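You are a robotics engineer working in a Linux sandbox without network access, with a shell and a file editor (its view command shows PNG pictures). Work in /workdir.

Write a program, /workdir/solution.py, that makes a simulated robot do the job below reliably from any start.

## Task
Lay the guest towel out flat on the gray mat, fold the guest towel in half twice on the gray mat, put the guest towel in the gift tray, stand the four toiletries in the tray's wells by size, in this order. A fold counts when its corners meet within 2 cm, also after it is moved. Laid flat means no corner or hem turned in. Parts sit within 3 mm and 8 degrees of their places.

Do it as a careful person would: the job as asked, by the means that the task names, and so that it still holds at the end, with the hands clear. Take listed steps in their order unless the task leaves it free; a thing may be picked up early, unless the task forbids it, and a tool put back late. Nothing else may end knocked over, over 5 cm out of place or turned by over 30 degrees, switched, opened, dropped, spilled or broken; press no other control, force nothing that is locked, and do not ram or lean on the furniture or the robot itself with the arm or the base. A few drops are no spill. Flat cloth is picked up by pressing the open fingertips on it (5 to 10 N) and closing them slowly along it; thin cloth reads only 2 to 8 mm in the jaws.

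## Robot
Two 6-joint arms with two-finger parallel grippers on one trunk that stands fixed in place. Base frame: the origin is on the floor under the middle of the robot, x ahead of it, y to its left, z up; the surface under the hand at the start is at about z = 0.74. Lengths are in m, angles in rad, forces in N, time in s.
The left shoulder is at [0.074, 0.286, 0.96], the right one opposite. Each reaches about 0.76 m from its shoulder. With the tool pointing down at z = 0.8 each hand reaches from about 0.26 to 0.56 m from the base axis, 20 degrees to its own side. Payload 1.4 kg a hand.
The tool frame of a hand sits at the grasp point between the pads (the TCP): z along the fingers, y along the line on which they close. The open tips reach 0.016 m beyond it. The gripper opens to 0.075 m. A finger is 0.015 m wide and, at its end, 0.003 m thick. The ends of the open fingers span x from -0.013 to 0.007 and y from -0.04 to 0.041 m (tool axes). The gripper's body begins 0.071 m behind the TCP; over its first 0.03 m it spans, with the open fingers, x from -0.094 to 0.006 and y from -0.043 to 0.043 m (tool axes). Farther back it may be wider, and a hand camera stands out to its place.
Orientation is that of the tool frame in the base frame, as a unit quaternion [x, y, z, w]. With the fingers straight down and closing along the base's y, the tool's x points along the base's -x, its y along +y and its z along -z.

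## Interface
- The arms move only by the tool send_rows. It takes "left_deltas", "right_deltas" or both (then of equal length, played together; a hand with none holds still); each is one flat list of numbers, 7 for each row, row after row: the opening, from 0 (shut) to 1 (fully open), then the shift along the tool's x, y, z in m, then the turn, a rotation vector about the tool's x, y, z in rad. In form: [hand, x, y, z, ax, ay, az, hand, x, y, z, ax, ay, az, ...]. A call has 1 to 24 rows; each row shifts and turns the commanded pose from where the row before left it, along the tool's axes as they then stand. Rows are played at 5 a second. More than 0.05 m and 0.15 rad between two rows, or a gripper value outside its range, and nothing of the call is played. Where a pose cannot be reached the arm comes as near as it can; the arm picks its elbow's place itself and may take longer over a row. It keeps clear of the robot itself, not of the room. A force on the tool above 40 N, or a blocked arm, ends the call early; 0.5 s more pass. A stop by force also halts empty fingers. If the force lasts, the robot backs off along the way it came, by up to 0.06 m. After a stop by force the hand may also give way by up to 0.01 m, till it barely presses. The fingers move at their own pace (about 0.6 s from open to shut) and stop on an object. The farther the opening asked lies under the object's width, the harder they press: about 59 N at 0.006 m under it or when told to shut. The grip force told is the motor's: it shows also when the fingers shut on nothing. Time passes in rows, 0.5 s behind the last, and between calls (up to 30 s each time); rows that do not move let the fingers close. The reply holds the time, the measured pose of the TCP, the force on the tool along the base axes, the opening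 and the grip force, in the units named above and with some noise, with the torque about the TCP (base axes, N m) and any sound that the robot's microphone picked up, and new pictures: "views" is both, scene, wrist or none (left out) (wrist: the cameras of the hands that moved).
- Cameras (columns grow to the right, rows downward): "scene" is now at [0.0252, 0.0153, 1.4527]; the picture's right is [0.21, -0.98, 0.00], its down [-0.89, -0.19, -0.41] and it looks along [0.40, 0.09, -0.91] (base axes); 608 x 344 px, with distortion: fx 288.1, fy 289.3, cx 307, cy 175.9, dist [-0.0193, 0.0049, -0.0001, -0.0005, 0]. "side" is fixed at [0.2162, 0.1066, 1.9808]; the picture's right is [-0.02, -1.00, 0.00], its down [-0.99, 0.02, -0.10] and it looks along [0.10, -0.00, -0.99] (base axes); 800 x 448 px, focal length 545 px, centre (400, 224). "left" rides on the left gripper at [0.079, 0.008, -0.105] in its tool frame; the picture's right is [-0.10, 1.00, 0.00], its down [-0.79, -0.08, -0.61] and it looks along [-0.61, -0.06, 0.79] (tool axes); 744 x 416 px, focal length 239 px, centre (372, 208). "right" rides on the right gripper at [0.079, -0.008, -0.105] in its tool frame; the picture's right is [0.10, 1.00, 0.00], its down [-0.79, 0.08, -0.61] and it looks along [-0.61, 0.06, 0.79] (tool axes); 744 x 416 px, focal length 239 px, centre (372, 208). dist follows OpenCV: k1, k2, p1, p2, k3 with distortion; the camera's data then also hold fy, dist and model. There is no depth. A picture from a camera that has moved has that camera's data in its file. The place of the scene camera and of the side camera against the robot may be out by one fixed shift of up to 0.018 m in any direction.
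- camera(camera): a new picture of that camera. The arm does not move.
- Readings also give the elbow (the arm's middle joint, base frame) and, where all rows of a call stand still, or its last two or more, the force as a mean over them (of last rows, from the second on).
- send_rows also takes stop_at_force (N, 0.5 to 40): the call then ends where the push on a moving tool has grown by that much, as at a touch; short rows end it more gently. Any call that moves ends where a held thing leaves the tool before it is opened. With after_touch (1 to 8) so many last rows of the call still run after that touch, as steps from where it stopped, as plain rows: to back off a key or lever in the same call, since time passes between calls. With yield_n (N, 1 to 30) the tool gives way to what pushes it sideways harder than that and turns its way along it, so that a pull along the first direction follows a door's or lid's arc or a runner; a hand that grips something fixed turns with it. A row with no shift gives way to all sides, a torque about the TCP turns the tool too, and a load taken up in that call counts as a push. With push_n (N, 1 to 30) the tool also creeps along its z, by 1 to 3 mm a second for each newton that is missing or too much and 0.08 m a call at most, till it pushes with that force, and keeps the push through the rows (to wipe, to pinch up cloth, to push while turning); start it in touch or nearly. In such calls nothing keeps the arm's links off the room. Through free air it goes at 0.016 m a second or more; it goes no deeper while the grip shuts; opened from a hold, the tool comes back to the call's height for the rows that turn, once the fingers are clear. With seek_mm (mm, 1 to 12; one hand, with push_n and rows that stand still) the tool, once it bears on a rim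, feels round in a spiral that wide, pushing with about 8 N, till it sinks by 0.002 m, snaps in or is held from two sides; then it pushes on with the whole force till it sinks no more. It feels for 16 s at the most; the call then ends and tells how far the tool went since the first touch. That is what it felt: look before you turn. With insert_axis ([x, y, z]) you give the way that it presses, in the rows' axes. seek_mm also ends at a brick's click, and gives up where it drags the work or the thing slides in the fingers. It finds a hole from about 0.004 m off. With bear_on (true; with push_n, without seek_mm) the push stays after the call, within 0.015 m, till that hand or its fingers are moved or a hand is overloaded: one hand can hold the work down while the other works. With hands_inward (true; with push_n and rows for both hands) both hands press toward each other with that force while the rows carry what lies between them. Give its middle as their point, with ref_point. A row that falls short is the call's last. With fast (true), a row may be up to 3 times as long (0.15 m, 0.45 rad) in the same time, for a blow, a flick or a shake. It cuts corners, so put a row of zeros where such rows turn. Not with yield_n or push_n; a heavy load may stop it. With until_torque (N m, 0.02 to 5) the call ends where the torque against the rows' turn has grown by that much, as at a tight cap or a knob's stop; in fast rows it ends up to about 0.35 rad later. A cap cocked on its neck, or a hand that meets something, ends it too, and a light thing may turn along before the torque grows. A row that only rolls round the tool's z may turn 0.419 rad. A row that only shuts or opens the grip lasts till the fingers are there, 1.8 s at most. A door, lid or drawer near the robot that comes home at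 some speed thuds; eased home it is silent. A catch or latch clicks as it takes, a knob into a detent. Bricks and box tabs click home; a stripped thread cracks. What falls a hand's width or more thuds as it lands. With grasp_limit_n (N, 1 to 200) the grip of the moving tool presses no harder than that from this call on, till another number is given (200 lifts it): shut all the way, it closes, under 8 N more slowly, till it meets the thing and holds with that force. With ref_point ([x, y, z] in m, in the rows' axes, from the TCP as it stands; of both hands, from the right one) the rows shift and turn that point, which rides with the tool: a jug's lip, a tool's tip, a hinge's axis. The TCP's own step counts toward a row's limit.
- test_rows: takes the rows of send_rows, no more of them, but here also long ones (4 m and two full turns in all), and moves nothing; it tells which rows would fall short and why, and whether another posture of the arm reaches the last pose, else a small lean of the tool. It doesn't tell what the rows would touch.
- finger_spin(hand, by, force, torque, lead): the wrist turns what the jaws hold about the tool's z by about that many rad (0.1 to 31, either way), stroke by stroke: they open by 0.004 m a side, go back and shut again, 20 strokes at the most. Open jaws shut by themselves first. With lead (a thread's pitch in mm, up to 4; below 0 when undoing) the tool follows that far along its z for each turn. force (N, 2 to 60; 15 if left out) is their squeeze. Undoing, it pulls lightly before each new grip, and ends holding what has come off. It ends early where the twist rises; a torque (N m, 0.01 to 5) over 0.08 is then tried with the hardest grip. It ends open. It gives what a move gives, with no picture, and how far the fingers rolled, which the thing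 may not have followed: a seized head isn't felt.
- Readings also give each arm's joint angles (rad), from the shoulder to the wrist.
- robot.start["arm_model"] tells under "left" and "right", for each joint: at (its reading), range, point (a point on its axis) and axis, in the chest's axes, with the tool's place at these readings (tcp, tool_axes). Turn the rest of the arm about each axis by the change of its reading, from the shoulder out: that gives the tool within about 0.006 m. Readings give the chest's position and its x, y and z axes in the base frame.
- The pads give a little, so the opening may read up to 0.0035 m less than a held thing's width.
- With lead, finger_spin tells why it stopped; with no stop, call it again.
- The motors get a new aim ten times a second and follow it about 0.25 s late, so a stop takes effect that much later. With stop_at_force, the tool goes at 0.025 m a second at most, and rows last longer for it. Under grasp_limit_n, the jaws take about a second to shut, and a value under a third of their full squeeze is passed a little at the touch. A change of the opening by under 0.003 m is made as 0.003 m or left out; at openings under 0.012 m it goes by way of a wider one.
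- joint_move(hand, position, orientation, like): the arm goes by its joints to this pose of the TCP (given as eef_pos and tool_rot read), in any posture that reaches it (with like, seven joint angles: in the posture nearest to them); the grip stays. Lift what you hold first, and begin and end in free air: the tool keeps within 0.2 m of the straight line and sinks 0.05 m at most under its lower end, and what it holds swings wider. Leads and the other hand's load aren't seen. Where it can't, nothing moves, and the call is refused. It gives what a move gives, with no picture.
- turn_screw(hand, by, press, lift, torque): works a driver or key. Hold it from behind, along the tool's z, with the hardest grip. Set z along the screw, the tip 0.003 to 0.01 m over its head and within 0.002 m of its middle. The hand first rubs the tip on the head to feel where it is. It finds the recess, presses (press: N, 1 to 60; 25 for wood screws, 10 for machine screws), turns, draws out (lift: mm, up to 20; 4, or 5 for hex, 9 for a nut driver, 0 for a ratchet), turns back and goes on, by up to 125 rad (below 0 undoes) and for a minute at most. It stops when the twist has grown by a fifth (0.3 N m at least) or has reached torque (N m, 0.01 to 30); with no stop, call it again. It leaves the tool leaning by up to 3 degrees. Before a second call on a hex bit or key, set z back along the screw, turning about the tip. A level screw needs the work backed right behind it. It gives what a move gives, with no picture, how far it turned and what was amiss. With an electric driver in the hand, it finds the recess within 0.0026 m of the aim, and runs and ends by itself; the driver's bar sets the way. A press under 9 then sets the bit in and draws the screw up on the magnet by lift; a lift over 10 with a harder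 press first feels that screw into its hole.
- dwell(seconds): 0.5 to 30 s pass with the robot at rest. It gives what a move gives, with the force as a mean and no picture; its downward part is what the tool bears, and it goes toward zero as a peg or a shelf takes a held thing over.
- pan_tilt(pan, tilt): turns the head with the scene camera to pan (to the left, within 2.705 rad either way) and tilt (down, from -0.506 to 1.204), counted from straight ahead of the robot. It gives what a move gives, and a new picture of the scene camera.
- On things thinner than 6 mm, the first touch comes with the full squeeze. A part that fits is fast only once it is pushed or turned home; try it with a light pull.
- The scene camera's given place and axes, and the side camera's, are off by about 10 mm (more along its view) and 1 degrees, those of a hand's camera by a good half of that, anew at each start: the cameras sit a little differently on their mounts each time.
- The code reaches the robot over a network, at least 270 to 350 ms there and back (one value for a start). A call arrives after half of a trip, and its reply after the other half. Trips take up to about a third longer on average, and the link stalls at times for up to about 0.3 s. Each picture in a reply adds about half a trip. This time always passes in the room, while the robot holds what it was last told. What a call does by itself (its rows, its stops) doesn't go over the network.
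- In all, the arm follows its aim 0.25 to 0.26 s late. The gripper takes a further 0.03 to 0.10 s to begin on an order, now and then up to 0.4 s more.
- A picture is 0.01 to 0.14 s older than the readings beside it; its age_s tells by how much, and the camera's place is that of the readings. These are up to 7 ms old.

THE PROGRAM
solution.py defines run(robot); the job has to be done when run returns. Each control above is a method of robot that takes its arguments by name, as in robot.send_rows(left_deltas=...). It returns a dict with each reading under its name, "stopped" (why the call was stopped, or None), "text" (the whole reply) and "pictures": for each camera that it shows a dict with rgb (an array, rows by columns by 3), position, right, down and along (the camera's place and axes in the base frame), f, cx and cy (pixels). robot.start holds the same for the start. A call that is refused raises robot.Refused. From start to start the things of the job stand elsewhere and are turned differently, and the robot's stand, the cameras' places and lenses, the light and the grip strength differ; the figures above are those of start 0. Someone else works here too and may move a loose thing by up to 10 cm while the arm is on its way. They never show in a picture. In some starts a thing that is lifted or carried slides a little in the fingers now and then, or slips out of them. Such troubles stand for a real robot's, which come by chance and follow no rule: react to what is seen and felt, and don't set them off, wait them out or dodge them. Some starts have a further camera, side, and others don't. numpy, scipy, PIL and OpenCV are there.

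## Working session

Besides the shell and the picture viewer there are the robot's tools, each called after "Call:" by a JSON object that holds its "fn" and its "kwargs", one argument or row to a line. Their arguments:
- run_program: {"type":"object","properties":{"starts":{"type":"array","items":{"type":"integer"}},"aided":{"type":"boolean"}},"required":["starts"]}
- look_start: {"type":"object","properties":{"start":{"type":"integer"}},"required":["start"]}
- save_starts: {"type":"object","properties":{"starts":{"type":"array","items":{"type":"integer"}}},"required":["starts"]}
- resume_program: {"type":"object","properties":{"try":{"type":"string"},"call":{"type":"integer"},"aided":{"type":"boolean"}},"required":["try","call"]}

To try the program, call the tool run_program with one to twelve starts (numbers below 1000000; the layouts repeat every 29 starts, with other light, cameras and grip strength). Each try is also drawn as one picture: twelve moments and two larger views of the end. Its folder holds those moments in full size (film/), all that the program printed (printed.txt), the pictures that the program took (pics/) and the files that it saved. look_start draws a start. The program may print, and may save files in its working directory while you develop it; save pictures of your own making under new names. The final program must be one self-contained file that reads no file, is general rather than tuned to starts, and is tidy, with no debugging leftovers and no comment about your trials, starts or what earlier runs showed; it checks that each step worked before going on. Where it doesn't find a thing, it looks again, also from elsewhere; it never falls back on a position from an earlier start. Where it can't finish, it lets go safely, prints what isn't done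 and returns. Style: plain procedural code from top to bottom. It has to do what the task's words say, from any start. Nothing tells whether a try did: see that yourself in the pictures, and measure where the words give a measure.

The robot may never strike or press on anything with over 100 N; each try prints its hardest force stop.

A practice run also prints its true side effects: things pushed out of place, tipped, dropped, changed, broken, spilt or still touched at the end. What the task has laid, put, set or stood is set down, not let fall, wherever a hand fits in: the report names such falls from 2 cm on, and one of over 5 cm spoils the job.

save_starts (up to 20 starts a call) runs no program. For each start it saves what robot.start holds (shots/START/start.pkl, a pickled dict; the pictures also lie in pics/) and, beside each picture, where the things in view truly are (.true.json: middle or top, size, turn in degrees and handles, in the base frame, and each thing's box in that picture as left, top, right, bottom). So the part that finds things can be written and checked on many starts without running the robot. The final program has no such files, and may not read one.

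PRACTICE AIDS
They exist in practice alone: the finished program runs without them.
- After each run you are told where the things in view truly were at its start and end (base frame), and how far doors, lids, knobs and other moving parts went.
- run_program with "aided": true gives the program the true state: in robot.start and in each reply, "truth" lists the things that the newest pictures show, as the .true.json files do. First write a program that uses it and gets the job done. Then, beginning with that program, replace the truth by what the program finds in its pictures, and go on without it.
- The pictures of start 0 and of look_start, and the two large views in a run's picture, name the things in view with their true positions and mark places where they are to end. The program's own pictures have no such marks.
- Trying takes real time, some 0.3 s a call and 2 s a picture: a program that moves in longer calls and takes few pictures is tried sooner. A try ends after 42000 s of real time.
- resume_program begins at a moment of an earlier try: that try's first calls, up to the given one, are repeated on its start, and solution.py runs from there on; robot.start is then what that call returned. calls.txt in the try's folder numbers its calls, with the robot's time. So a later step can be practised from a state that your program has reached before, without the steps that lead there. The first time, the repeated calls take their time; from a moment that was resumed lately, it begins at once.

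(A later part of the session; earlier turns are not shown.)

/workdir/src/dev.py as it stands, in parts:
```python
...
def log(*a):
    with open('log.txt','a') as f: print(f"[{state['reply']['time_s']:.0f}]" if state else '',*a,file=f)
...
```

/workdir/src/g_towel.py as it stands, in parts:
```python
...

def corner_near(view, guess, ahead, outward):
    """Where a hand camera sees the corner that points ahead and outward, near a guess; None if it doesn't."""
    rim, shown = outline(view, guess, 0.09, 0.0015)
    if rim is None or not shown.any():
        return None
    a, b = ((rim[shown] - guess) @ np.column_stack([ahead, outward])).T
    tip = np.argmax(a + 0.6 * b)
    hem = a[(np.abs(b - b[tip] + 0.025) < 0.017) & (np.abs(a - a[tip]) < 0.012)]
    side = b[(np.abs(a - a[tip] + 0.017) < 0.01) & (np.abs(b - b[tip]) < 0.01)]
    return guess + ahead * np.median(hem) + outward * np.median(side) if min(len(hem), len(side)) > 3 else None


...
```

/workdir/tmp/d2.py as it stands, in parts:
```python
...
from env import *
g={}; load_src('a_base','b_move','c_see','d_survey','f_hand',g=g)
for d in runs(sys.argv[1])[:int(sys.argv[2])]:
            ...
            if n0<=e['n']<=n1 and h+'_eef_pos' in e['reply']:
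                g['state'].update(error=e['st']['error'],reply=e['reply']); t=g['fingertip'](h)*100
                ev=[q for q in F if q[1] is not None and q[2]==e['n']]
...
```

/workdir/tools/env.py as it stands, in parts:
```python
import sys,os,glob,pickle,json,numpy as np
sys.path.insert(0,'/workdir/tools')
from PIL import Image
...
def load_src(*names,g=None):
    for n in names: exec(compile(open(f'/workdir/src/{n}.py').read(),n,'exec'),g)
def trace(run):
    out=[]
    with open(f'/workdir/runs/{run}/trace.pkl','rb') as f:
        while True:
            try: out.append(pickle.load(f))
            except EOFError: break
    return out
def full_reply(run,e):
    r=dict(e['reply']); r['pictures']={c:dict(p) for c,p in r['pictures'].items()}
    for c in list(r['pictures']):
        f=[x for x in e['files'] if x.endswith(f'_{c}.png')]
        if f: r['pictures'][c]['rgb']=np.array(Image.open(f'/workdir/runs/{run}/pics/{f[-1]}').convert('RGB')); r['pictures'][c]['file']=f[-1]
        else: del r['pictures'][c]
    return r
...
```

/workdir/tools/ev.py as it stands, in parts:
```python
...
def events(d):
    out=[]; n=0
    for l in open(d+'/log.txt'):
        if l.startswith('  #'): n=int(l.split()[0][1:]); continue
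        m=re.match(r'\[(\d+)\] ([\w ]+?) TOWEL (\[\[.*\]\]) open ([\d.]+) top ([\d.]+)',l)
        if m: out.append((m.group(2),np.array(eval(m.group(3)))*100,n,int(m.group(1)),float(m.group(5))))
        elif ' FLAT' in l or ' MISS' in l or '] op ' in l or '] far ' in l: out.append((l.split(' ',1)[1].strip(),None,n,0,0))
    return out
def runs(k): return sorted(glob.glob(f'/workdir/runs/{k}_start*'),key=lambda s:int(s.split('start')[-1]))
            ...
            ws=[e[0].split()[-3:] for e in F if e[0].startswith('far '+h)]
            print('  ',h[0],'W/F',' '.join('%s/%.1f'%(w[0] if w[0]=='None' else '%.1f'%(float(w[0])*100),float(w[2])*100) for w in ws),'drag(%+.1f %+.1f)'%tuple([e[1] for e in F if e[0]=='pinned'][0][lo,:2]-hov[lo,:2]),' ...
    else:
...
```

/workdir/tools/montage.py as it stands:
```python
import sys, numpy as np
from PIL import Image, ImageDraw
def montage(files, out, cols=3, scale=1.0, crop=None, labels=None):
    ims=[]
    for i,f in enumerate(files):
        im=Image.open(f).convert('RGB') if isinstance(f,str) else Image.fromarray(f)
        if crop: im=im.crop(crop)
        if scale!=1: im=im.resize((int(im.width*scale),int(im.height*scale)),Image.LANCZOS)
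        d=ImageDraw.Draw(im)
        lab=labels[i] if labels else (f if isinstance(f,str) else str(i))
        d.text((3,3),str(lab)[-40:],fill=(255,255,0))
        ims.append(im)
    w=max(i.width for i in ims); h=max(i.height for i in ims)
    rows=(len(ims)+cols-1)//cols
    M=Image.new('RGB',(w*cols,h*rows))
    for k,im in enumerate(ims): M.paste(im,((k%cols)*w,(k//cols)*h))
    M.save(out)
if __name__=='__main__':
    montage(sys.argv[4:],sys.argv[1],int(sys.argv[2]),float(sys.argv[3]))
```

```bash
cd /workdir; cat > tmp/d3.py <<'E'
import sys; sys.path.insert(0,'tools')
from ev import *
from env import *
g={}; load_src('a_base','b_move','c_see','d_survey','f_hand','g_towel',g=g)
for d in runs(sys.argv[1]):
    E=events(d); tags=[e[0] for e in E]
    if 'fold1' not in tags: continue
    c=E[tags.index('fold1')][1]; y=np.argsort(c[:,1]); R=y[:2][np.argsort(c[y[:2],2])]; L=y[2:][np.argsort(c[y[2:],2])]
    F=E[tags.index('FLAT'):tags.index('fold1')+1]; run=os.path.basename(d); tr=trace(run)
    F2=E[tags.index('fold1')+1:tags.index('fold2')] if 'fold2' in tags else []
    for h,(lo,u),FF,fold in (('right',R,F,1),('left',L,F,1),('left',L,F2,2)):
        out=[]
        for t,c,n,*_ in FF:
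            if t not in ('hover','pinned','hover2'): continue
            e=tr[n]; g['state'].update({k:v for k,v in e['st'].items() if v is not None},reply=e['reply'])
            view=g['seen'](h,full_reply(run,e)); c=c/100
            along=g['unit'](c[L[0],:2]-c[R[0],:2]) if fold==1 else np.array([0,1.]); ahead=-g['left_of'](along); outw=g['SIDE'][h]*along
            if fold==2: ahead,outw=along,ahead
            true=c[lo,:2] if fold==1 else ahead*(c[L,:2]@ahead).max()+outw*(c[L,:2]@outw).max()
            k=g['corner_near'](view,true+[0.004,-0.003],ahead,outw); tip=g['fingertip'](h)
            out.append('%s F%.1f h%.1f %s'%(t[:3],(true-tip[:2])@ahead*100,tip[2]*100-74.13,'None' if k is None else '(%+.1f %+.1f)'%((k-true)@ahead*100,(k-true)@outw*100)))
        if out: print(d.split('start')[-1],fold,h[0],' | '.join(out))
E
python tmp/d3.py 024
```

```text
350 1 r hov F9.7 h7.2 (-0.3 +0.2) | hov F7.3 h4.3 (-0.3 +0.5) | hov F6.4 h3.9 (-0.2 +0.5) | hov F4.5 h4.2 (-0.2 +0.7) | pin F3.3 h1.0 (-0.3 +1.2)
350 1 l hov F8.3 h7.2 (-0.1 +0.1) | hov F7.1 h4.5 (-0.0 +0.4) | hov F4.9 h4.4 (-0.1 +0.4) | hov F3.3 h4.5 (-0.2 +0.4) | pin F3.9 h1.1 None
350 2 l hov F8.5 h5.1 (+0.3 +0.1) | hov F4.8 h4.9 (+0.5 -0.0) | pin F5.5 h1.8 (+0.8 +0.3)
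381 1 r hov F10.3 h7.1 (-0.8 +0.1) | hov F7.9 h4.2 (-0.5 +0.5) | hov F6.1 h4.4 (-0.3 +0.6) | hov F5.8 h4.4 (-0.5 +0.6) | pin F3.7 h1.1 (-0.5 +1.1)
381 1 l hov F9.7 h7.3 (-0.4 +0.0) | hov F7.5 h4.5 (-0.5 +0.2) | hov F5.9 h4.5 (-0.5 +0.3) | hov F5.3 h4.6 (-0.6 +0.4) | pin F5.2 h1.0 (-0.3 +0.6)
381 2 l hov F7.7 h5.0 (+0.2 -0.2) | hov F4.9 h4.7 (+0.2 -0.3) | pin F5.6 h1.7 (+0.6 -0.9)
412 1 r hov F10.2 h7.5 (-0.4 +0.2) | hov F7.9 h4.5 (-0.3 +0.4) | hov F6.5 h4.0 (-0.2 +0.3) | hov F5.2 h4.4 (-0.3 +0.5) | pin F4.0 h1.0 (-0.5 +1.1)
412 1 l hov F8.2 h7.2 (-0.1 -0.0) | hov F7.2 h4.3 (-0.0 +0.1) | hov F5.3 h4.3 (-0.1 +0.0) | hov F4.1 h4.3 (-0.1 +0.1) | pin F4.2 h1.2 None
474 1 r hov F10.2 h7.3 (-1.2 +1.5) | hov F8.3 h4.8 (-0.9 +1.6) | hov F8.1 h4.6 (-0.9 +1.6) | hov F7.8 h4.7 (-0.8 +1.6) | pin F6.3 h1.8 (-1.4 +2.7)
474 1 l hov F9.8 h7.3 (-0.5 -0.5) | hov F7.6 h4.5 (-0.5 -0.4) | hov F5.6 h4.7 (-0.4 -0.3) | hov F4.3 h4.6 (-0.4 -0.2) | pin F4.4 h1.0 (-0.4 +0.0)
507 1 r hov F8.7 h7.1 (-0.3 +0.1) | hov F7.6 h4.2 (-0.4 +0.1) | hov F5.7 h4.2 (-0.5 +0.3) | hov F5.8 h4.2 (-0.5 +0.3) | pin F4.1 h1.2 (-0.4 +0.6)
507 1 l hov F8.0 h7.4 (-0.2 +0.2) | hov F7.2 h4.5 (-0.1 +0.2) | hov F5.2 h4.5 (-0.1 +0.2) | hov F3.9 h4.5 (-0.2 +0.1) | pin F4.2 h1.0 (+0.1 +0.1)
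507 2 l hov F7.9 h5.1 (+0.2 -0.0) | hov F5.2 h5.0 (+0.2 -0.2) | pin F5.5 h1.7 None
570 1 r hov F11.1 h7.5 (-0.6 +0.7) | hov F7.6 h4.6 (-0.3 +0.9) | hov F5.6 h4.7 (-0.4 +0.9) | hov F5.5 h4.8 (-0.4 +1.0) | pin F4.3 h0.7 (-0.7 +1.4)
570 1 l hov F8.7 h7.3 (-0.2 -0.5) | hov F7.3 h4.4 (-0.2 -0.1) | hov F5.4 h4.4 (-0.3 -0.0) | hov F4.6 h4.3 (-0.2 -0.1) | pin F4.8 h1.1 (-0.7 +0.5)
570 2 l hov F8.8 h5.0 (-0.3 -0.0) | hov F4.6 h5.0 (-0.3 -0.2) | pin F5.0 h2.0 (+0.5 -0.2)
602 1 r hov F11.2 h7.0 (-1.2 +0.6) | hov F8.1 h4.2 (-1.0 +0.4) | hov F6.3 h3.9 (-1.1 +0.6) | hov F6.6 h3.6 (-0.8 +0.3) | pin F5.3 h1.1 (-1.0 +0.8)
602 1 l hov F10.9 h7.1 (-1.2 -0.5) | hov F8.8 h4.4 (-1.0 -0.4) | hov F7.0 h4.3 (-1.1 -0.4) | hov F5.9 h4.4 (-1.0 -0.5) | pin F6.4 h0.9 (-0.7 -0.5)
602 2 l hov F8.6 h5.2 (-0.3 -0.9) | hov F4.7 h5.1 (-0.3 -0.9) | pin F5.5 h1.9 (+0.2 -0.9)
633 1 r hov F10.5 h7.1 (-0.6 +0.3) | hov F7.6 h4.2 (-0.5 -0.3) | hov F6.1 h4.3 (-0.4 -0.1) | hov F5.7 h3.7 (-0.5 -1.7) | pin F3.2 h1.1 None
633 1 l hov F9.1 h7.2 (+0.1 +0.2) | hov F7.2 h4.5 (+0.1 +0.3) | hov F5.3 h4.5 (-0.0 +0.4) | hov F3.9 h4.5 (-0.1 +0.5) | pin F4.0 h1.0 (+0.5 +0.6)
633 2 l hov F7.7 h5.1 (+0.4 +0.1) | hov F3.4 h5.0 (+0.5 -0.0) | pin F4.4 h2.0 (+0.9 +0.1)
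665 1 r hov F11.4 h7.5 (-1.0 +0.3) | hov F8.2 h4.6 (-0.6 +0.7) | hov F6.7 h4.1 (-0.5 +0.7) | hov F5.7 h4.3 (-0.6 +0.7) | pin F4.3 h1.0 (-1.1 +1.4)
665 1 l hov F9.0 h7.4 (-0.6 -0.1) | hov F7.8 h4.5 (-0.5 +0.2) | hov F6.0 h4.5 (-0.6 +0.2) | hov F4.6 h4.4 (-0.5 +0.3) | pin F5.3 h1.2 (-0.8 +0.7)
665 2 l hov F7.3 h4.9 (+0.2 -0.4) | hov F3.7 h4.8 (+0.0 -0.5) | pin F3.7 h1.8 None
695 1 r hov F10.5 h7.4 (-2.7 +3.2) | hov F9.2 h5.1 (-0.2 +0.8) | hov F8.2 h5.1 (+1.4 -1.0) | hov F6.5 h3.9 (-2.0 +4.5) | pin F5.3 h1.0 (-0.1 +0.4)
695 1 l hov F8.9 h7.2 (-0.0 -0.0) | hov F7.2 h4.6 (+0.1 +0.1) | hov F5.4 h4.7 (+0.1 +0.2) | hov F3.8 h4.9 (+0.0 +0.4) | pin F4.1 h1.3 None
695 2 l hov F7.4 h5.5 (-0.2 +0.9) | hov F3.7 h5.2 (+0.2 +1.0) | pin F4.7 h2.1 (+0.3 +1.0)
```

```bash
cd /workdir; for n in 474 695; do sed -n '/FLAT/,/hover/p' runs/024_start$n/log.txt | sed -E 's/ real=[0-9]+//' | cut -c1-210 | grep -E "drift|down|closed|png"; done; grep -E "survey" runs/024_start474/log.txt | cut -c1-200;  python - <<'E'
import sys,re; sys.path.insert(0,'tools')
from montage import montage
fs=[]
for n in (474,695):
    L=open(f'runs/024_start{n}/log.txt').read().split('FLAT')[1].split('fold1')[0]
    f=re.findall(r"'(\d+_right\.png)'",L); fs+=[f'runs/024_start{n}/pics/{x}' for x in f[:4]+f[5:7]]
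montage(fs,'tmp/m.png',3,0.7)
E
```

```text
  #88 t=226.5 send_rows {'right_deltas': 17, 'fast': True, 'views': 'wrist'} r [0.2813, 0.246, 0.8153] F[0.0, 0.5, 3.4] w0.0751 g0.1   ['113_right.png']
[226] drift right [-0.0035 -0.0005] [1.6357 0.7    0.    ] [0.2871 0.2583]
[236] down right [-0.0017  0.0012  0.0025] [ 1.6394 -0.0859  0.7061] [-0.4, -2.8, 9.4]
  #94 t=239.4 send_rows {'right_deltas': 4, 'views': 'wrist'} r [0.289, 0.2552, 0.7601] F[0.7, 1.6, 3.2] w0.0031 g49.8   ['120_right.png']
[239] closed right [0.0005 0.0034 0.0039] 0.0031 [0.7, 1.6, 3.2]
  #95 t=242.2 send_rows {'left_deltas': 9, 'fast': True, 'views': 'wrist'} l [0.2443, 0.6088, 0.8155] F[-0.3, -0.2, 2.6] w0.0745 g0.0   ['121_left.png']
[242] drift left [0.001  0.0025] [1.6357 0.     0.    ] [0.2656 0.5902]
[251] down left [ 0.0013 -0.0004  0.002 ] [ 1.6377 -0.0924  0.0033] [-0.2, 4.3, 8.1]
  #101 t=255.0 send_rows {'left_deltas': 4, 'views': 'wrist'} l [0.2606, 0.6099, 0.7629] F[-0.8, 1.8, 5.2] w0.0048 g11.2   ['128_left.png']
[255] closed left [ 0.0041 -0.0044  0.0017] 0.0048 [-0.8, 1.8, 5.2]
  #69 t=172.9 send_rows {'right_deltas': 16, 'fast': True, 'views': 'wrist'} r [0.2569, 0.2125, 0.8172] F[0.9, 2.5, 1.7] w0.075 g0.1   ['090_right.png']
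[173] drift right [-0.002  0.001] [1.4805 0.3    0.    ] [0.2647 0.2256]
[182] down right [-0.0029 -0.0036  0.0003] [ 1.4785 -0.0822  0.2948] [-2.3, -6.5, 9.2]
  #75 t=186.2 send_rows {'right_deltas': 4, 'views': 'wrist'} r [0.266, 0.2158, 0.7585] F[-0.9, 4.1, 7.7] w0.0034 g56.0   ['097_right.png']
[186] closed right [-0.0021 -0.0003  0.0004] 0.0034 [-0.9, 4.1, 7.7]
  #76 t=189.0 send_rows {'left_deltas': 9, 'fast': True, 'views': 'wrist'} l [0.2634, 0.5592, 0.815] F[-1.6, -0.6, 2.9] w0.0746 g0.0   ['098_left.png']
[189] drift left [-0.0015  0.0045] [1.518 0.    0.   ] [0.2818 0.5504]
[198] down left [-0.0003 -0.      0.0015] [ 1.5163 -0.0909 -0.0026] [-3.2, 0.8, 10.1]
  #82 t=202.9 send_rows {'left_deltas': 4, 'views': 'wrist'} l [0.2694, 0.56, 0.7625] F[-2.6, -2.1, 7.2] w0.0029 g56.0   ['106_left.png']
[203] closed left [-0.0012 -0.004   0.0021] 0.0029 [-2.6, -2.1, 7.2]
[14] survey True [0.368  0.231  0.0015] [0.4673 0.0634 3.1017] {'name': 'gift tray', 'centre': [0.469, 0.071, 0.762], 'size': [0.254, 0.24, 0.024], 'yaw': 178.0, 'tilt': 0, 'foot_top_z': [0.75, 0.774]
```

View /workdir/tmp/m.png

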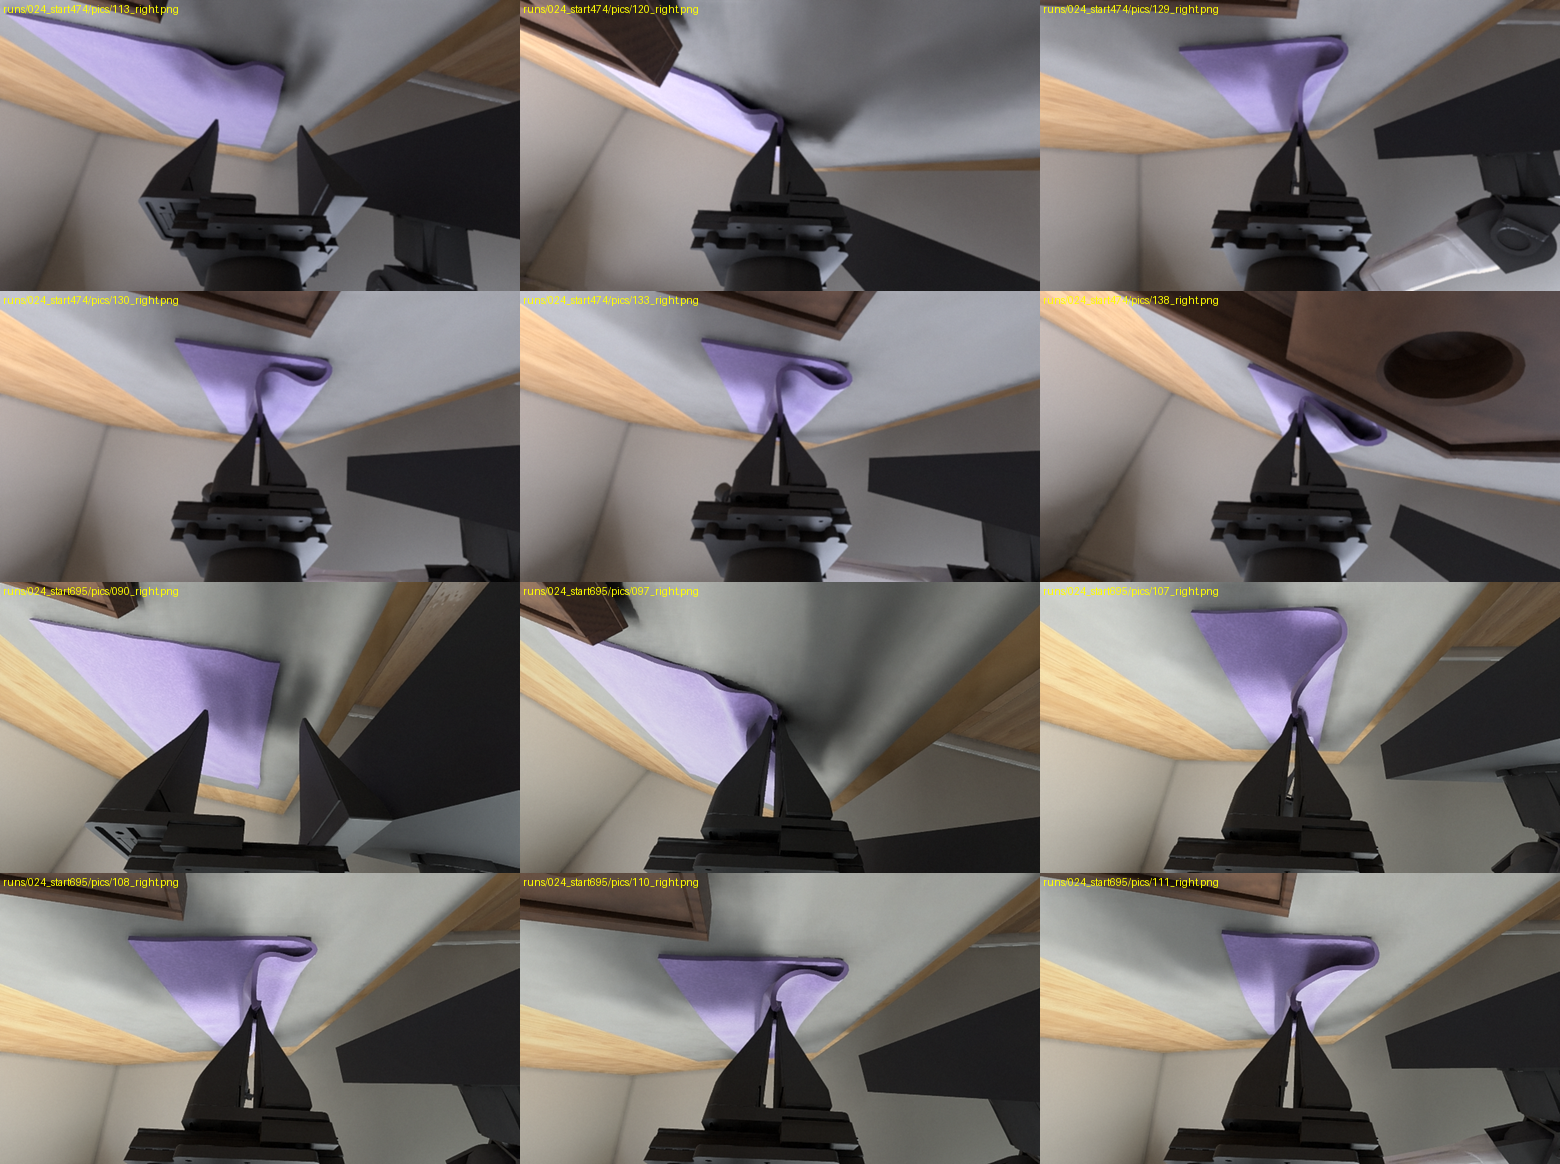

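```bash
cd /workdir; sed -n '/FLAT/,/patted/p' runs/024_start695/log.txt | sed -E 's/ real=[0-9]+//; s/send_rows //; s/l \[[^r]*g[0-9.]+ r/r/' | grep -E '^  #(8[3-9]|9)' | cut -c1-250; python - <<'E'
import sys; sys.path.insert(0,'tools')
from env import *
g={}; load_src('a_base','b_move','c_see','d_survey','f_hand',g=g)
for e in trace('024_start695')[82:95]:
    if 'right_eef_pos' in e['reply']:
        g['state'].update(error=e['st']['error'],reply=e['reply']); print(e['n'],g['fingertip']('right'),g['grip_angles'](g['measured']('right')[1]),e['reply']['right_joint angles'],[p.get('age_s') for p in e['reply']['pictures'].values()])
E
```

```text
  #83 t=206.7 {'right_deltas': 13, 'left_deltas': 13, 'views': 'wrist'} r [0.316, 0.2098, 0.8304] F[3.1, 5.1, -2.0] w0.0029 g55.9   ['107_left.png', '107_right.png']
  #84 t=208.7 {'right_deltas': 3, 'left_deltas': 3, 'views': 'wrist'} r [0.3287, 0.2204, 0.8073] F[-3.4, -2.7, 2.6] w0.0029 g56.1   ['108_left.png', '108_right.png']
  #85 t=210.2 {'right_deltas': 2, 'left_deltas': 2, 'views': 'wrist'} r [0.3363, 0.2268, 0.8108] F[-2.1, -1.4, 1.5] w0.0029 g56.2  ["NOTE right hand out of reach, approached as far as the arm can: row 1 (row 1: the arm can't take that pose from this 
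  #86 t=211.8 {'right_deltas': 1, 'left_deltas': 1, 'views': 'wrist'} r [0.3328, 0.2223, 0.8067] F[-1.8, 0.4, 3.3] w0.0027 g56.1   ['110_left.png', '110_right.png']
  #87 t=213.6 {'right_deltas': 2, 'left_deltas': 2, 'views': 'wrist'} r [0.3496, 0.2004, 0.7953] F[6.5, 13.0, -2.9] w0.0027 g56.7   ['111_left.png', '111_right.png']
  #88 t=216.1 {'right_deltas': 4, 'left_deltas': 4} r [0.3562, 0.2083, 0.7754] F[-3.7, -2.2, 1.1] w0.0027 g55.5   []
  #89 t=217.6 {'right_deltas': 2, 'left_deltas': 2} r [0.3563, 0.2112, 0.7769] F[-4.7, -2.3, 0.6] w0.0026 g55.7   []
  #90 t=220.1 {'right_deltas': 8, 'left_deltas': 8} r [0.3665, 0.2146, 0.7815] F[0.4, 6.4, 1.2] w0.0026 g55.4   []
  #91 t=222.6 {'right_deltas': 8, 'left_deltas': 8} r [0.3634, 0.2114, 0.7743] F[6.3, 15.2, -0.1] w0.0026 g56.1   []
  #92 t=224.1 {'right_deltas': 3, 'left_deltas': 3, 'views': 'wrist'} r [0.3669, 0.212, 0.7629] F[4.3, 17.2, 0.0] w0.0026 g56.2   ['117_left.png', '117_right.png']
  #93 t=227.4 {'right_deltas': 10, 'left_deltas': 10, 'views': 'wrist'} r [0.3795, 0.1833, 0.7578] F[-10.6, -9.5, 4.0] w0.0526 g0.1   ['118_left.png', '118_right.png']
  #94 t=230.8 {'right_deltas': 10, 'left_deltas': 10, 'views': 'wrist'} r [0.4164, 0.177, 0.8004] F[-2.1, -3.2, 2.5] w0.0526 g0.1  ["NOTE right hand out of reach, approached as far as the arm can: row 10 (row 10: the arm can't take that pose from thi
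  #95 t=233.3 {'left_deltas': 6, 'right_deltas': 6} r [0.386, 0.2591, 0.7666] F[0.7, 0.3, 3.0] w0.0038 g0.0   []
  #96 t=236.0 {'push_n': 6.5, 'left_deltas': 9} l [0.4727, 0.6108, 0.7652] F[-10.0, -6.0, 9.9] w0.0042 g0.1   []
  #97 t=238.6 {'push_n': 6.5, 'insert_axis': [0.5296051939259647, 0.38941834230865047, 0.7535726197522201], 'right_deltas': 9} r [0.392, 0.2669, 0.756] F[-0.4, 0.4, 8.0] w0.0035 g0.1   []
  #98 t=240.3 {'left_deltas': 4, 'right_deltas': 4, 'views': 'wrist'} r [0.3923, 0.2602, 0.8031] F[1.9, 5.5, -3.0] w0.0402 g0.1   ['124_left.png', '124_right.png']
82 [0.2585 0.2285 0.7474] [ 1.4667 -0.3034  0.3185] [1.265, 1.262, 0.0, 0.723, 0.827, 1.749, -0.295] [0.052]
83 [0.3054 0.2242 0.8154] [1.4577 0.0592 0.4614] [1.054, 1.309, 0.0, 0.346, 1.126, 1.307, -0.344] [0.027, 0.049]
84 [0.3167 0.2351 0.7924] [1.5113 0.1273 0.5492] [1.012, 1.382, 0.0, 0.311, 1.047, 1.182, -0.384] [0.023, 0.044]
85 [0.3245 0.2419 0.7965] [1.5173 0.1087 0.5865] [1.007, 1.398, 0.0, 0.274, 1.028, 1.176, -0.391] [0.024, 0.045]
86 [0.3208 0.2371 0.792 ] [1.5187 0.1245 0.5653] [1.005, 1.414, 0.0, 0.257, 1.059, 1.169, -0.394] [0.021, 0.043]
87 [0.3375 0.2143 0.7801] [1.5205 0.1606 0.5595] [0.949, 1.325, 0.0, 0.48, 0.963, 1.119, -0.438] [0.02, 0.041]
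88 [0.3453 0.2215 0.7607] [1.5301 0.0288 0.5222] [0.986, 1.368, 0.0, 0.454, 0.92, 1.251, -0.473] []
89 [0.3463 0.2242 0.7639] [ 1.5359 -0.0774  0.5314] [1.016, 1.241, 0.0, 0.712, 0.735, 1.34, -0.496] []
90 [0.3571 0.2276 0.7692] [ 1.5261 -0.1299  0.5451] [1.014, 1.236, 0.0, 0.71, 0.705, 1.377, -0.506] []
91 [0.3539 0.2241 0.762 ] [ 1.5246 -0.1283  0.5325] [1.019, 1.23, 0.0, 0.749, 0.684, 1.384, -0.504] []
92 [0.357  0.2249 0.7514] [ 1.5357 -0.1194  0.5863] [1.002, 1.201, 0.0, 0.867, 0.552, 1.337, -0.515] [0.052, 0.04]
93 [0.3703 0.1949 0.7441] [ 1.5197 -0.0863  0.4702] [0.963, 1.269, 0.0, 0.716, 0.759, 1.358, -0.539] [0.051, 0.039]
94 [0.4092 0.189  0.7869] [ 1.5233 -0.1665  0.4526] [0.927, 1.398, 0.0, 0.29, 1.037, 1.412, -0.609] [0.04, 0.028]
```

```bash
cd /workdir; python - <<'E'
import sys; sys.path.insert(0,'tools')
from env import *
g={}; load_src('a_base','b_move','c_see','d_survey','f_hand',g=g)
tr=trace('024_start695')
print(tr[83]['st']['error']['right'], tr[83]['st']['solids'])
for e,e2 in zip(tr[82:95],tr[83:96]):
    if 'right_eef_pos' in e['reply']:
        g['state'].update(error=e['st']['error'],reply=e['reply'])
        a=e2['aim']['right']
        print(e['n'],'aim',a[0],g['grip_angles'](a[1]),'spare aim %.4f sent %.4f read %.4f'%(g['joint_angles']('right',*a)[1],g['joint_angles']('right',*g['reading_for']('right',*a))[1],g['joint_angles']('right',*g['reading']('right'))[1]),g['joint_angles']('right',*g['reading']('right'))[0])
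print(tr[85]['reply']['text'][:600])
E
```

```text
[ 0.0089 -0.001  -0.0025 -0.0798  0.0417  0.0107  0.0365 -0.0188 -0.0046  0.0093  0.0091  0.0033  0.0011] {'tray 0': (array([0.4506, 0.0241, 2.9334]), array([0.127, 0.12 ]), 0.0, 0.7565), 'tray 1': (array([0.3637, 0.0424, 2.9334]), array([0.0382, 0.12  ]), 0.0, 0.769), 'tray 2': (array([0.3288, 0.0498, 2.9334]), array([0.0025, 0.12  ]), 0.0, 0.774), 'tray 3': (array([ 0.4263, -0.0909,  2.9334]), array([0.127 , 0.0025]), 0.0, 0.774), 'tray 4': (array([ 0.5724, -0.0017,  2.9334]), array([0.0025, 0.12  ]), 0.0, 0.774), 'tray 5': (array([0.4749, 0.139 , 2.9334]), array([0.127 , 0.0025]), 0.0, 0.774), 'board': (array([ 0.3652, -0.0484, -0.035 ]), array([0.165, 0.135]), 0.0, 0.75), 'pot': (array([ 0.3152, -0.1621,  0.    ]), array([0., 0.]), 0.0253, np.float64(0.796)), 'tube': (array([0.2444, 0.0432, 0.    ]), array([0., 0.]), 0.0185, np.float64(0.808)), 'balm': (array([ 0.2465, -0.1732,  0.    ]), array([0., 0.]), 0.0108, np.float64(0.815)), 'vial': (array([ 0.3858, -0.1741,  0.    ]), array([0., 0.]), 0.0142, np.float64(0.8200000000000001))}
82 aim [0.2511 0.2167 0.7604] [ 1.4805 -0.3057  0.3   ] spare aim 0.0283 sent 0.0191 read 0.0149 [ 1.2652  1.2624  0.7216  0.8294  1.7494 -0.295 ]
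83 aim [0.3028 0.2174 0.8306] [1.4805 0.06   0.46  ] spare aim 0.0114 sent 0.0001 read 0.0006 [ 1.0546  1.314   0.3333  1.1333  1.3074 -0.3445]
84 aim [0.3119 0.2128 0.8008] [1.518 0.14  0.5  ] spare aim 0.0158 sent 0.0028 read 0.0002 [ 1.0121  1.391   0.2942  1.056   1.1807 -0.3845]
85 aim [0.3255 0.2329 0.8098] [1.5173 0.1087 0.5865] spare aim 0.0128 sent 0.0000 read 0.0000 [ 1.0062  1.4046  0.2624  1.0347  1.1762 -0.3911]
86 aim [0.3219 0.2123 0.8008] [1.518 0.14  0.5  ] spare aim 0.0108 sent -0.0022 read -0.0001 [ 1.0058  1.4207  0.2402  1.0678  1.1709 -0.3933]
87 aim [0.3437 0.21   0.8002] [1.518 0.14  0.58 ] spare aim 0.0179 sent 0.0039 read 0.0038 [ 0.9497  1.3231  0.4836  0.9623  1.1203 -0.4374]
88 aim [0.3499 0.2108 0.7749] [1.518 0.    0.5  ] spare aim 0.0151 sent 0.0015 read 0.0026 [ 0.9863  1.3743  0.4419  0.9275  1.2498 -0.474 ]
89 aim [0.352  0.2107 0.7773] [ 1.518 -0.12   0.5  ] spare aim 0.0268 sent 0.0134 read 0.0140 [ 1.0148  1.2428  0.7067  0.7378  1.3377 -0.4946]
90 aim [0.3591 0.2052 0.7769] [ 1.5046 -0.1545  0.4753] spare aim 0.0264 sent 0.0131 read 0.0143 [ 1.0148  1.2354  0.7121  0.7041  1.3759 -0.5071]
91 aim [0.3561 0.1965 0.7714] [ 1.4991 -0.1472  0.439 ] spare aim 0.0274 sent 0.0140 read 0.0165 [ 1.0182  1.2301  0.7476  0.6854  1.3832 -0.5037]
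92 aim [0.3561 0.1965 0.7574] [ 1.518 -0.12   0.5  ] spare aim 0.0383 sent 0.0241 read 0.0248 [ 1.0014  1.2038  0.8623  0.5568  1.3362 -0.5158]
93 aim [0.3787 0.1953 0.7602] [ 1.518 -0.12   0.5  ] spare aim 0.0269 sent 0.0124 read 0.0144 [ 0.9642  1.2694  0.7144  0.7604  1.3585 -0.539 ]
94 aim [0.4065 0.1821 0.8011] [ 1.5233 -0.1665  0.4526] spare aim 0.0136 sent 0.0001 read 0.0001 [ 0.9261  1.4044  0.276   1.0448  1.4102 -0.6092]
time_s: 210.2
left_eef_pos: [0.3682, 0.5814, 0.7979]
left_tool_rot: [-0.684, 0.716, 0.085, -0.11]
left_ft_force: [-7.6, -8.8, 1.0]
left_torque: [0.09, -0.11, -0.07]
left_grip_width: 0.0027
left_finger_force: 55.9
left_joint angles: [-0.749, 1.094, 0.0, 0.927, 1.344, 1.737, 0.794]
left_elbow: [0.247, 0.4732, 1.0809]
right_eef_pos: [0.3363, 0.2268, 0.8108]
right_tool_rot: [-0.648, 0.705, 0.247, 0.146]
right_ft_force: [-2.1, -1.4, 1.5]
right_torque: [0.05, -0.11, -0.12]
right_grip_width: 0.0029
right_finger_force: 56.2
right_joint angles: [1.007, 1.398, 0.0, 0.274, 1.028, 1.176, -0.391]
right_elb
```

```bash
cd /workdir; cat > tools/d4.py <<'E'
# fold 2 in detail: corners relative to the fingertip at pinning (along, across, z)
import sys; sys.path.insert(0,'/workdir/tools')
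from ev import *
from env import *
g={}; load_src('a_base','b_move','c_see','d_survey','f_hand',g=g)
for d in runs(sys.argv[1]):
    E=events(d); tags=[e[0] for e in E]
    if 'fold2' not in tags: continue
    c=E[tags.index('fold1')][1]; y=np.argsort(c[:,1]); R=y[:2][np.argsort(c[y[:2],2])]; L=y[2:][np.argsort(c[y[2:],2])]
    F=[e for e in E[tags.index('fold1')+1:tags.index('fold2')+1] if e[1] is not None]; tr=trace(os.path.basename(d))
    def tip(n):
        e=tr[n]; g['state'].update(error=e['st']['error'],reply=e['reply']); return g['fingertip']('left')*100
    pin=[k for k,e in enumerate(F) if e[0]=='pinned'][-1]; t0=tip(F[pin][2])*[1,1,0]+[0,0,74.13]
    print(d.split('start')[-1],open(d+'/log.txt').readline()[4:100].strip(),'pre L(%+.1f %+.1f) R(%+.1f %+.1f)'%(*(c[L[1]]-c[L[0]])[1::-1],*(c[R[1]]-c[R[0]])[1::-1]))
    for e in F[max(pin-int(sys.argv[2]),0):]:
        if e[0] in sys.argv[3].split(','):
            print('   %-7s'%e[0],' '.join('(%+.1f %+.1f %.1f)'%(q[1],q[0],q[2]) for q in e[1][[L[0],L[1],R[1],R[0]]]-t0),'tip(%+.1f %+.1f %.1f)'%tuple((tip(e[2])-t0)[[1,0,2]]) if e[0]!='fold2' else '')
E
python tools/d4.py 024 1 hover2,pinned,opened,lifted
```

```text
350 {'glide': {'right': 0, 'left': 0}, 'from2': 0.04, 'depth2': 0.035, 'ops': ('v', 'b5', 'flat', 'b pre L(-0.1 -0.6) R(+0.1 +0.1)
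   hover2  (+4.5 +3.4 0.3) (+4.4 +2.8 1.4) (-1.2 +3.6 5.7) (-1.7 +3.4 4.4) tip(-0.4 -0.3 4.9)
   pinned  (+5.5 +5.4 0.4) (+5.4 +4.8 1.5) (-1.2 +3.7 2.6) (-1.2 +3.6 1.7) tip(+0.0 +0.0 1.8)
   opened  (+4.4 +5.4 0.3) (+4.4 +4.9 1.0) (+4.8 +4.9 2.8) (+3.3 +4.0 2.2) tip(+1.8 -0.1 1.8)
   lifted  (+9.9 +5.5 0.3) (+9.9 +5.0 1.0) (+10.8 +4.9 1.7) (+8.6 +5.0 2.1) tip(+7.4 +0.6 8.1)
381 {'glide': {'right': 0.012, 'left': 0.012}, 'from2': 0.04, 'depth2': 0.035, 'ops': ('flat', 'b9', pre L(+0.6 -2.1) R(+0.7 -0.3)
   hover2  (+4.3 +4.2 0.3) (+4.7 +2.2 1.5) (-0.0 +4.5 6.6) (-1.9 +4.5 5.4) tip(-0.3 +0.7 4.7)
   pinned  (+5.0 +4.5 0.3) (+5.6 +2.5 1.5) (-0.7 +3.6 3.9) (-1.6 +3.7 2.1) tip(+0.0 +0.0 1.7)
   opened  (+3.8 +4.7 0.3) (+4.3 +2.8 1.5) (+3.0 +4.4 1.1) (-1.2 +3.7 3.0) tip(+2.1 +0.3 1.9)
   lifted  (+7.5 +4.6 0.2) (+7.9 +2.7 1.0) (+6.6 +5.8 0.4) (+5.0 +5.1 2.1) tip(+7.5 +1.2 8.3)
507 {'glide': {'right': 0.022, 'left': 0.008}, 'from2': 0.06, 'depth2': 0.035, 'ops': ('flat', 'b9', pre L(+0.5 -0.9) R(+0.8 -0.3)
   hover2  (+4.2 +5.7 0.2) (+4.8 +4.7 1.1) (+0.9 +6.0 7.0) (-0.2 +6.3 6.4) tip(-0.3 +0.4 5.0)
   pinned  (+4.9 +7.3 0.2) (+5.5 +6.4 1.1) (+0.3 +5.4 4.5) (-1.0 +5.3 4.2) tip(+0.0 +0.0 1.7)
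   opened  (+3.9 +7.5 0.2) (+4.5 +6.6 1.1) (+3.7 +5.2 2.9) (-2.0 +5.3 4.1) tip(+1.9 -0.1 1.7)
   lifted  (+8.3 +8.2 0.2) (+8.9 +7.4 1.1) (+8.6 +6.8 1.5) (+5.2 +6.4 4.6) tip(+7.6 +0.4 8.2)
570 {'glide': {'right': 0.012, 'left': 0.012}, 'from2': 0.04, 'depth2': 0.026, 'ops': ('b5', 'v', 'b pre L(+0.6 -1.5) R(+0.6 -0.6)
   hover2  (+3.8 +3.9 0.3) (+4.1 +2.4 1.3) (+0.5 +4.5 6.1) (-0.5 +5.2 5.3) tip(-0.5 +0.2 5.0)
   pinned  (+4.9 +4.4 0.2) (+5.0 +3.0 1.6) (+0.0 +4.1 3.8) (+0.0 +4.8 2.9) tip(+0.0 +0.0 2.0)
   opened  (+4.4 +4.5 0.2) (+4.7 +3.0 1.2) (+4.2 +4.4 1.8) (+1.0 +4.3 3.7) tip(+1.8 +0.1 1.8)
   lifted  (+9.9 +4.2 0.2) (+10.1 +2.8 0.8) (+9.7 +4.2 1.4) (+7.3 +5.3 2.7) tip(+7.3 +0.7 8.2)
602 {'glide': {'right': 0.022, 'left': 0.008}, 'from2': 0.04, 'depth2': 0.026, 'ops': ('v', 'b5', 'f pre L(-0.2 -2.6) R(+1.1 -1.8)
   hover2  (+4.4 +4.8 0.3) (+4.3 +2.1 1.4) (+0.4 +4.3 6.3) (-0.4 +6.0 5.9) tip(-0.2 +0.4 5.1)
   pinned  (+5.5 +5.3 0.3) (+5.4 +2.7 1.5) (+0.0 +3.7 3.4) (-0.2 +5.1 3.3) tip(+0.0 +0.0 1.9)
   opened  (+4.9 +5.4 0.3) (+4.8 +2.8 1.6) (+1.0 +2.6 4.9) (-0.1 +4.4 4.8) tip(+1.7 +0.0 2.0)
   lifted  (+6.1 +5.4 0.3) (+6.1 +2.8 0.8) (+5.5 +4.5 1.0) (+3.1 +6.4 1.1) tip(+7.3 +0.7 8.4)
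633 {'glide': {'right': 0, 'left': 0}, 'from2': 0.06, 'depth2': 0.026, 'ops': ('flat', 'b9', 'v', 'c pre L(-0.2 -0.9) R(+0.4 +0.1)
   hover2  (+2.9 +5.8 0.3) (+2.8 +4.8 1.3) (-1.2 +6.1 6.1) (-2.0 +6.3 5.7) tip(-0.4 +0.1 5.0)
   pinned  (+4.4 +6.7 0.3) (+4.3 +5.7 1.3) (-0.4 +5.5 4.4) (-1.3 +4.7 4.5) tip(+0.0 +0.0 2.0)
   opened  (+3.8 +6.4 0.3) (+3.7 +5.4 1.3) (+0.5 +5.0 5.4) (-0.6 +5.0 5.0) tip(+1.6 +0.1 2.0)
   lifted  (+8.3 +7.9 0.2) (+8.2 +6.9 1.0) (+6.9 +8.2 1.5) (+5.2 +8.5 1.9) tip(+7.0 +1.6 8.1)
665 {'glide': {'right': 0.012, 'left': 0.012}, 'from2': 0.06, 'depth2': 0.026, 'ops': ('scoop', 'b7' pre L(+0.5 -1.8) R(+0.4 -0.3)
   hover2  (+3.0 +6.3 0.3) (+3.4 +4.4 1.6) (-0.3 +6.3 6.7) (-1.5 +7.2 5.8) tip(-0.3 +0.2 4.8)
   pinned  (+3.4 +6.6 0.3) (+3.7 +4.9 1.5) (-0.7 +5.8 4.3) (-1.2 +6.3 4.2) tip(+0.0 +0.0 1.8)
   opened  (+2.8 +6.4 0.2) (+3.1 +4.8 0.9) (+3.1 +6.1 1.3) (-2.2 +5.7 4.7) tip(+1.5 +0.1 1.8)
   lifted  (+6.3 +8.4 0.2) (+7.0 +6.9 0.9) (+6.5 +8.3 1.2) (+4.3 +9.1 1.5) tip(+7.1 +1.6 8.0)
695 {'glide': {'right': 0.022, 'left': 0.008}, 'from2': 0.06, 'depth2': 0.026, 'ops': ('b5', 'v', 'b pre L(-0.3 +0.3) R(+1.0 -0.7)
   hover2  (+3.1 +4.9 0.2) (+2.8 +5.1 0.8) (-0.6 +5.1 5.4) (-2.0 +5.9 4.4) tip(-0.6 -0.4 5.2)
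   pinned  (+4.7 +6.0 0.2) (+4.4 +6.1 0.8) (+1.0 +4.3 4.1) (-2.0 +4.8 4.2) tip(+0.0 +0.0 2.1)
   opened  (+4.2 +5.7 0.2) (+4.0 +5.9 0.8) (+3.0 +6.1 1.5) (-2.5 +5.3 3.9) tip(+1.5 +0.2 1.9)
   lifted  (+9.1 +7.3 0.2) (+8.9 +7.5 0.8) (+7.9 +8.1 1.2) (+5.4 +8.5 2.1) tip(+6.4 +1.6 7.9)
```

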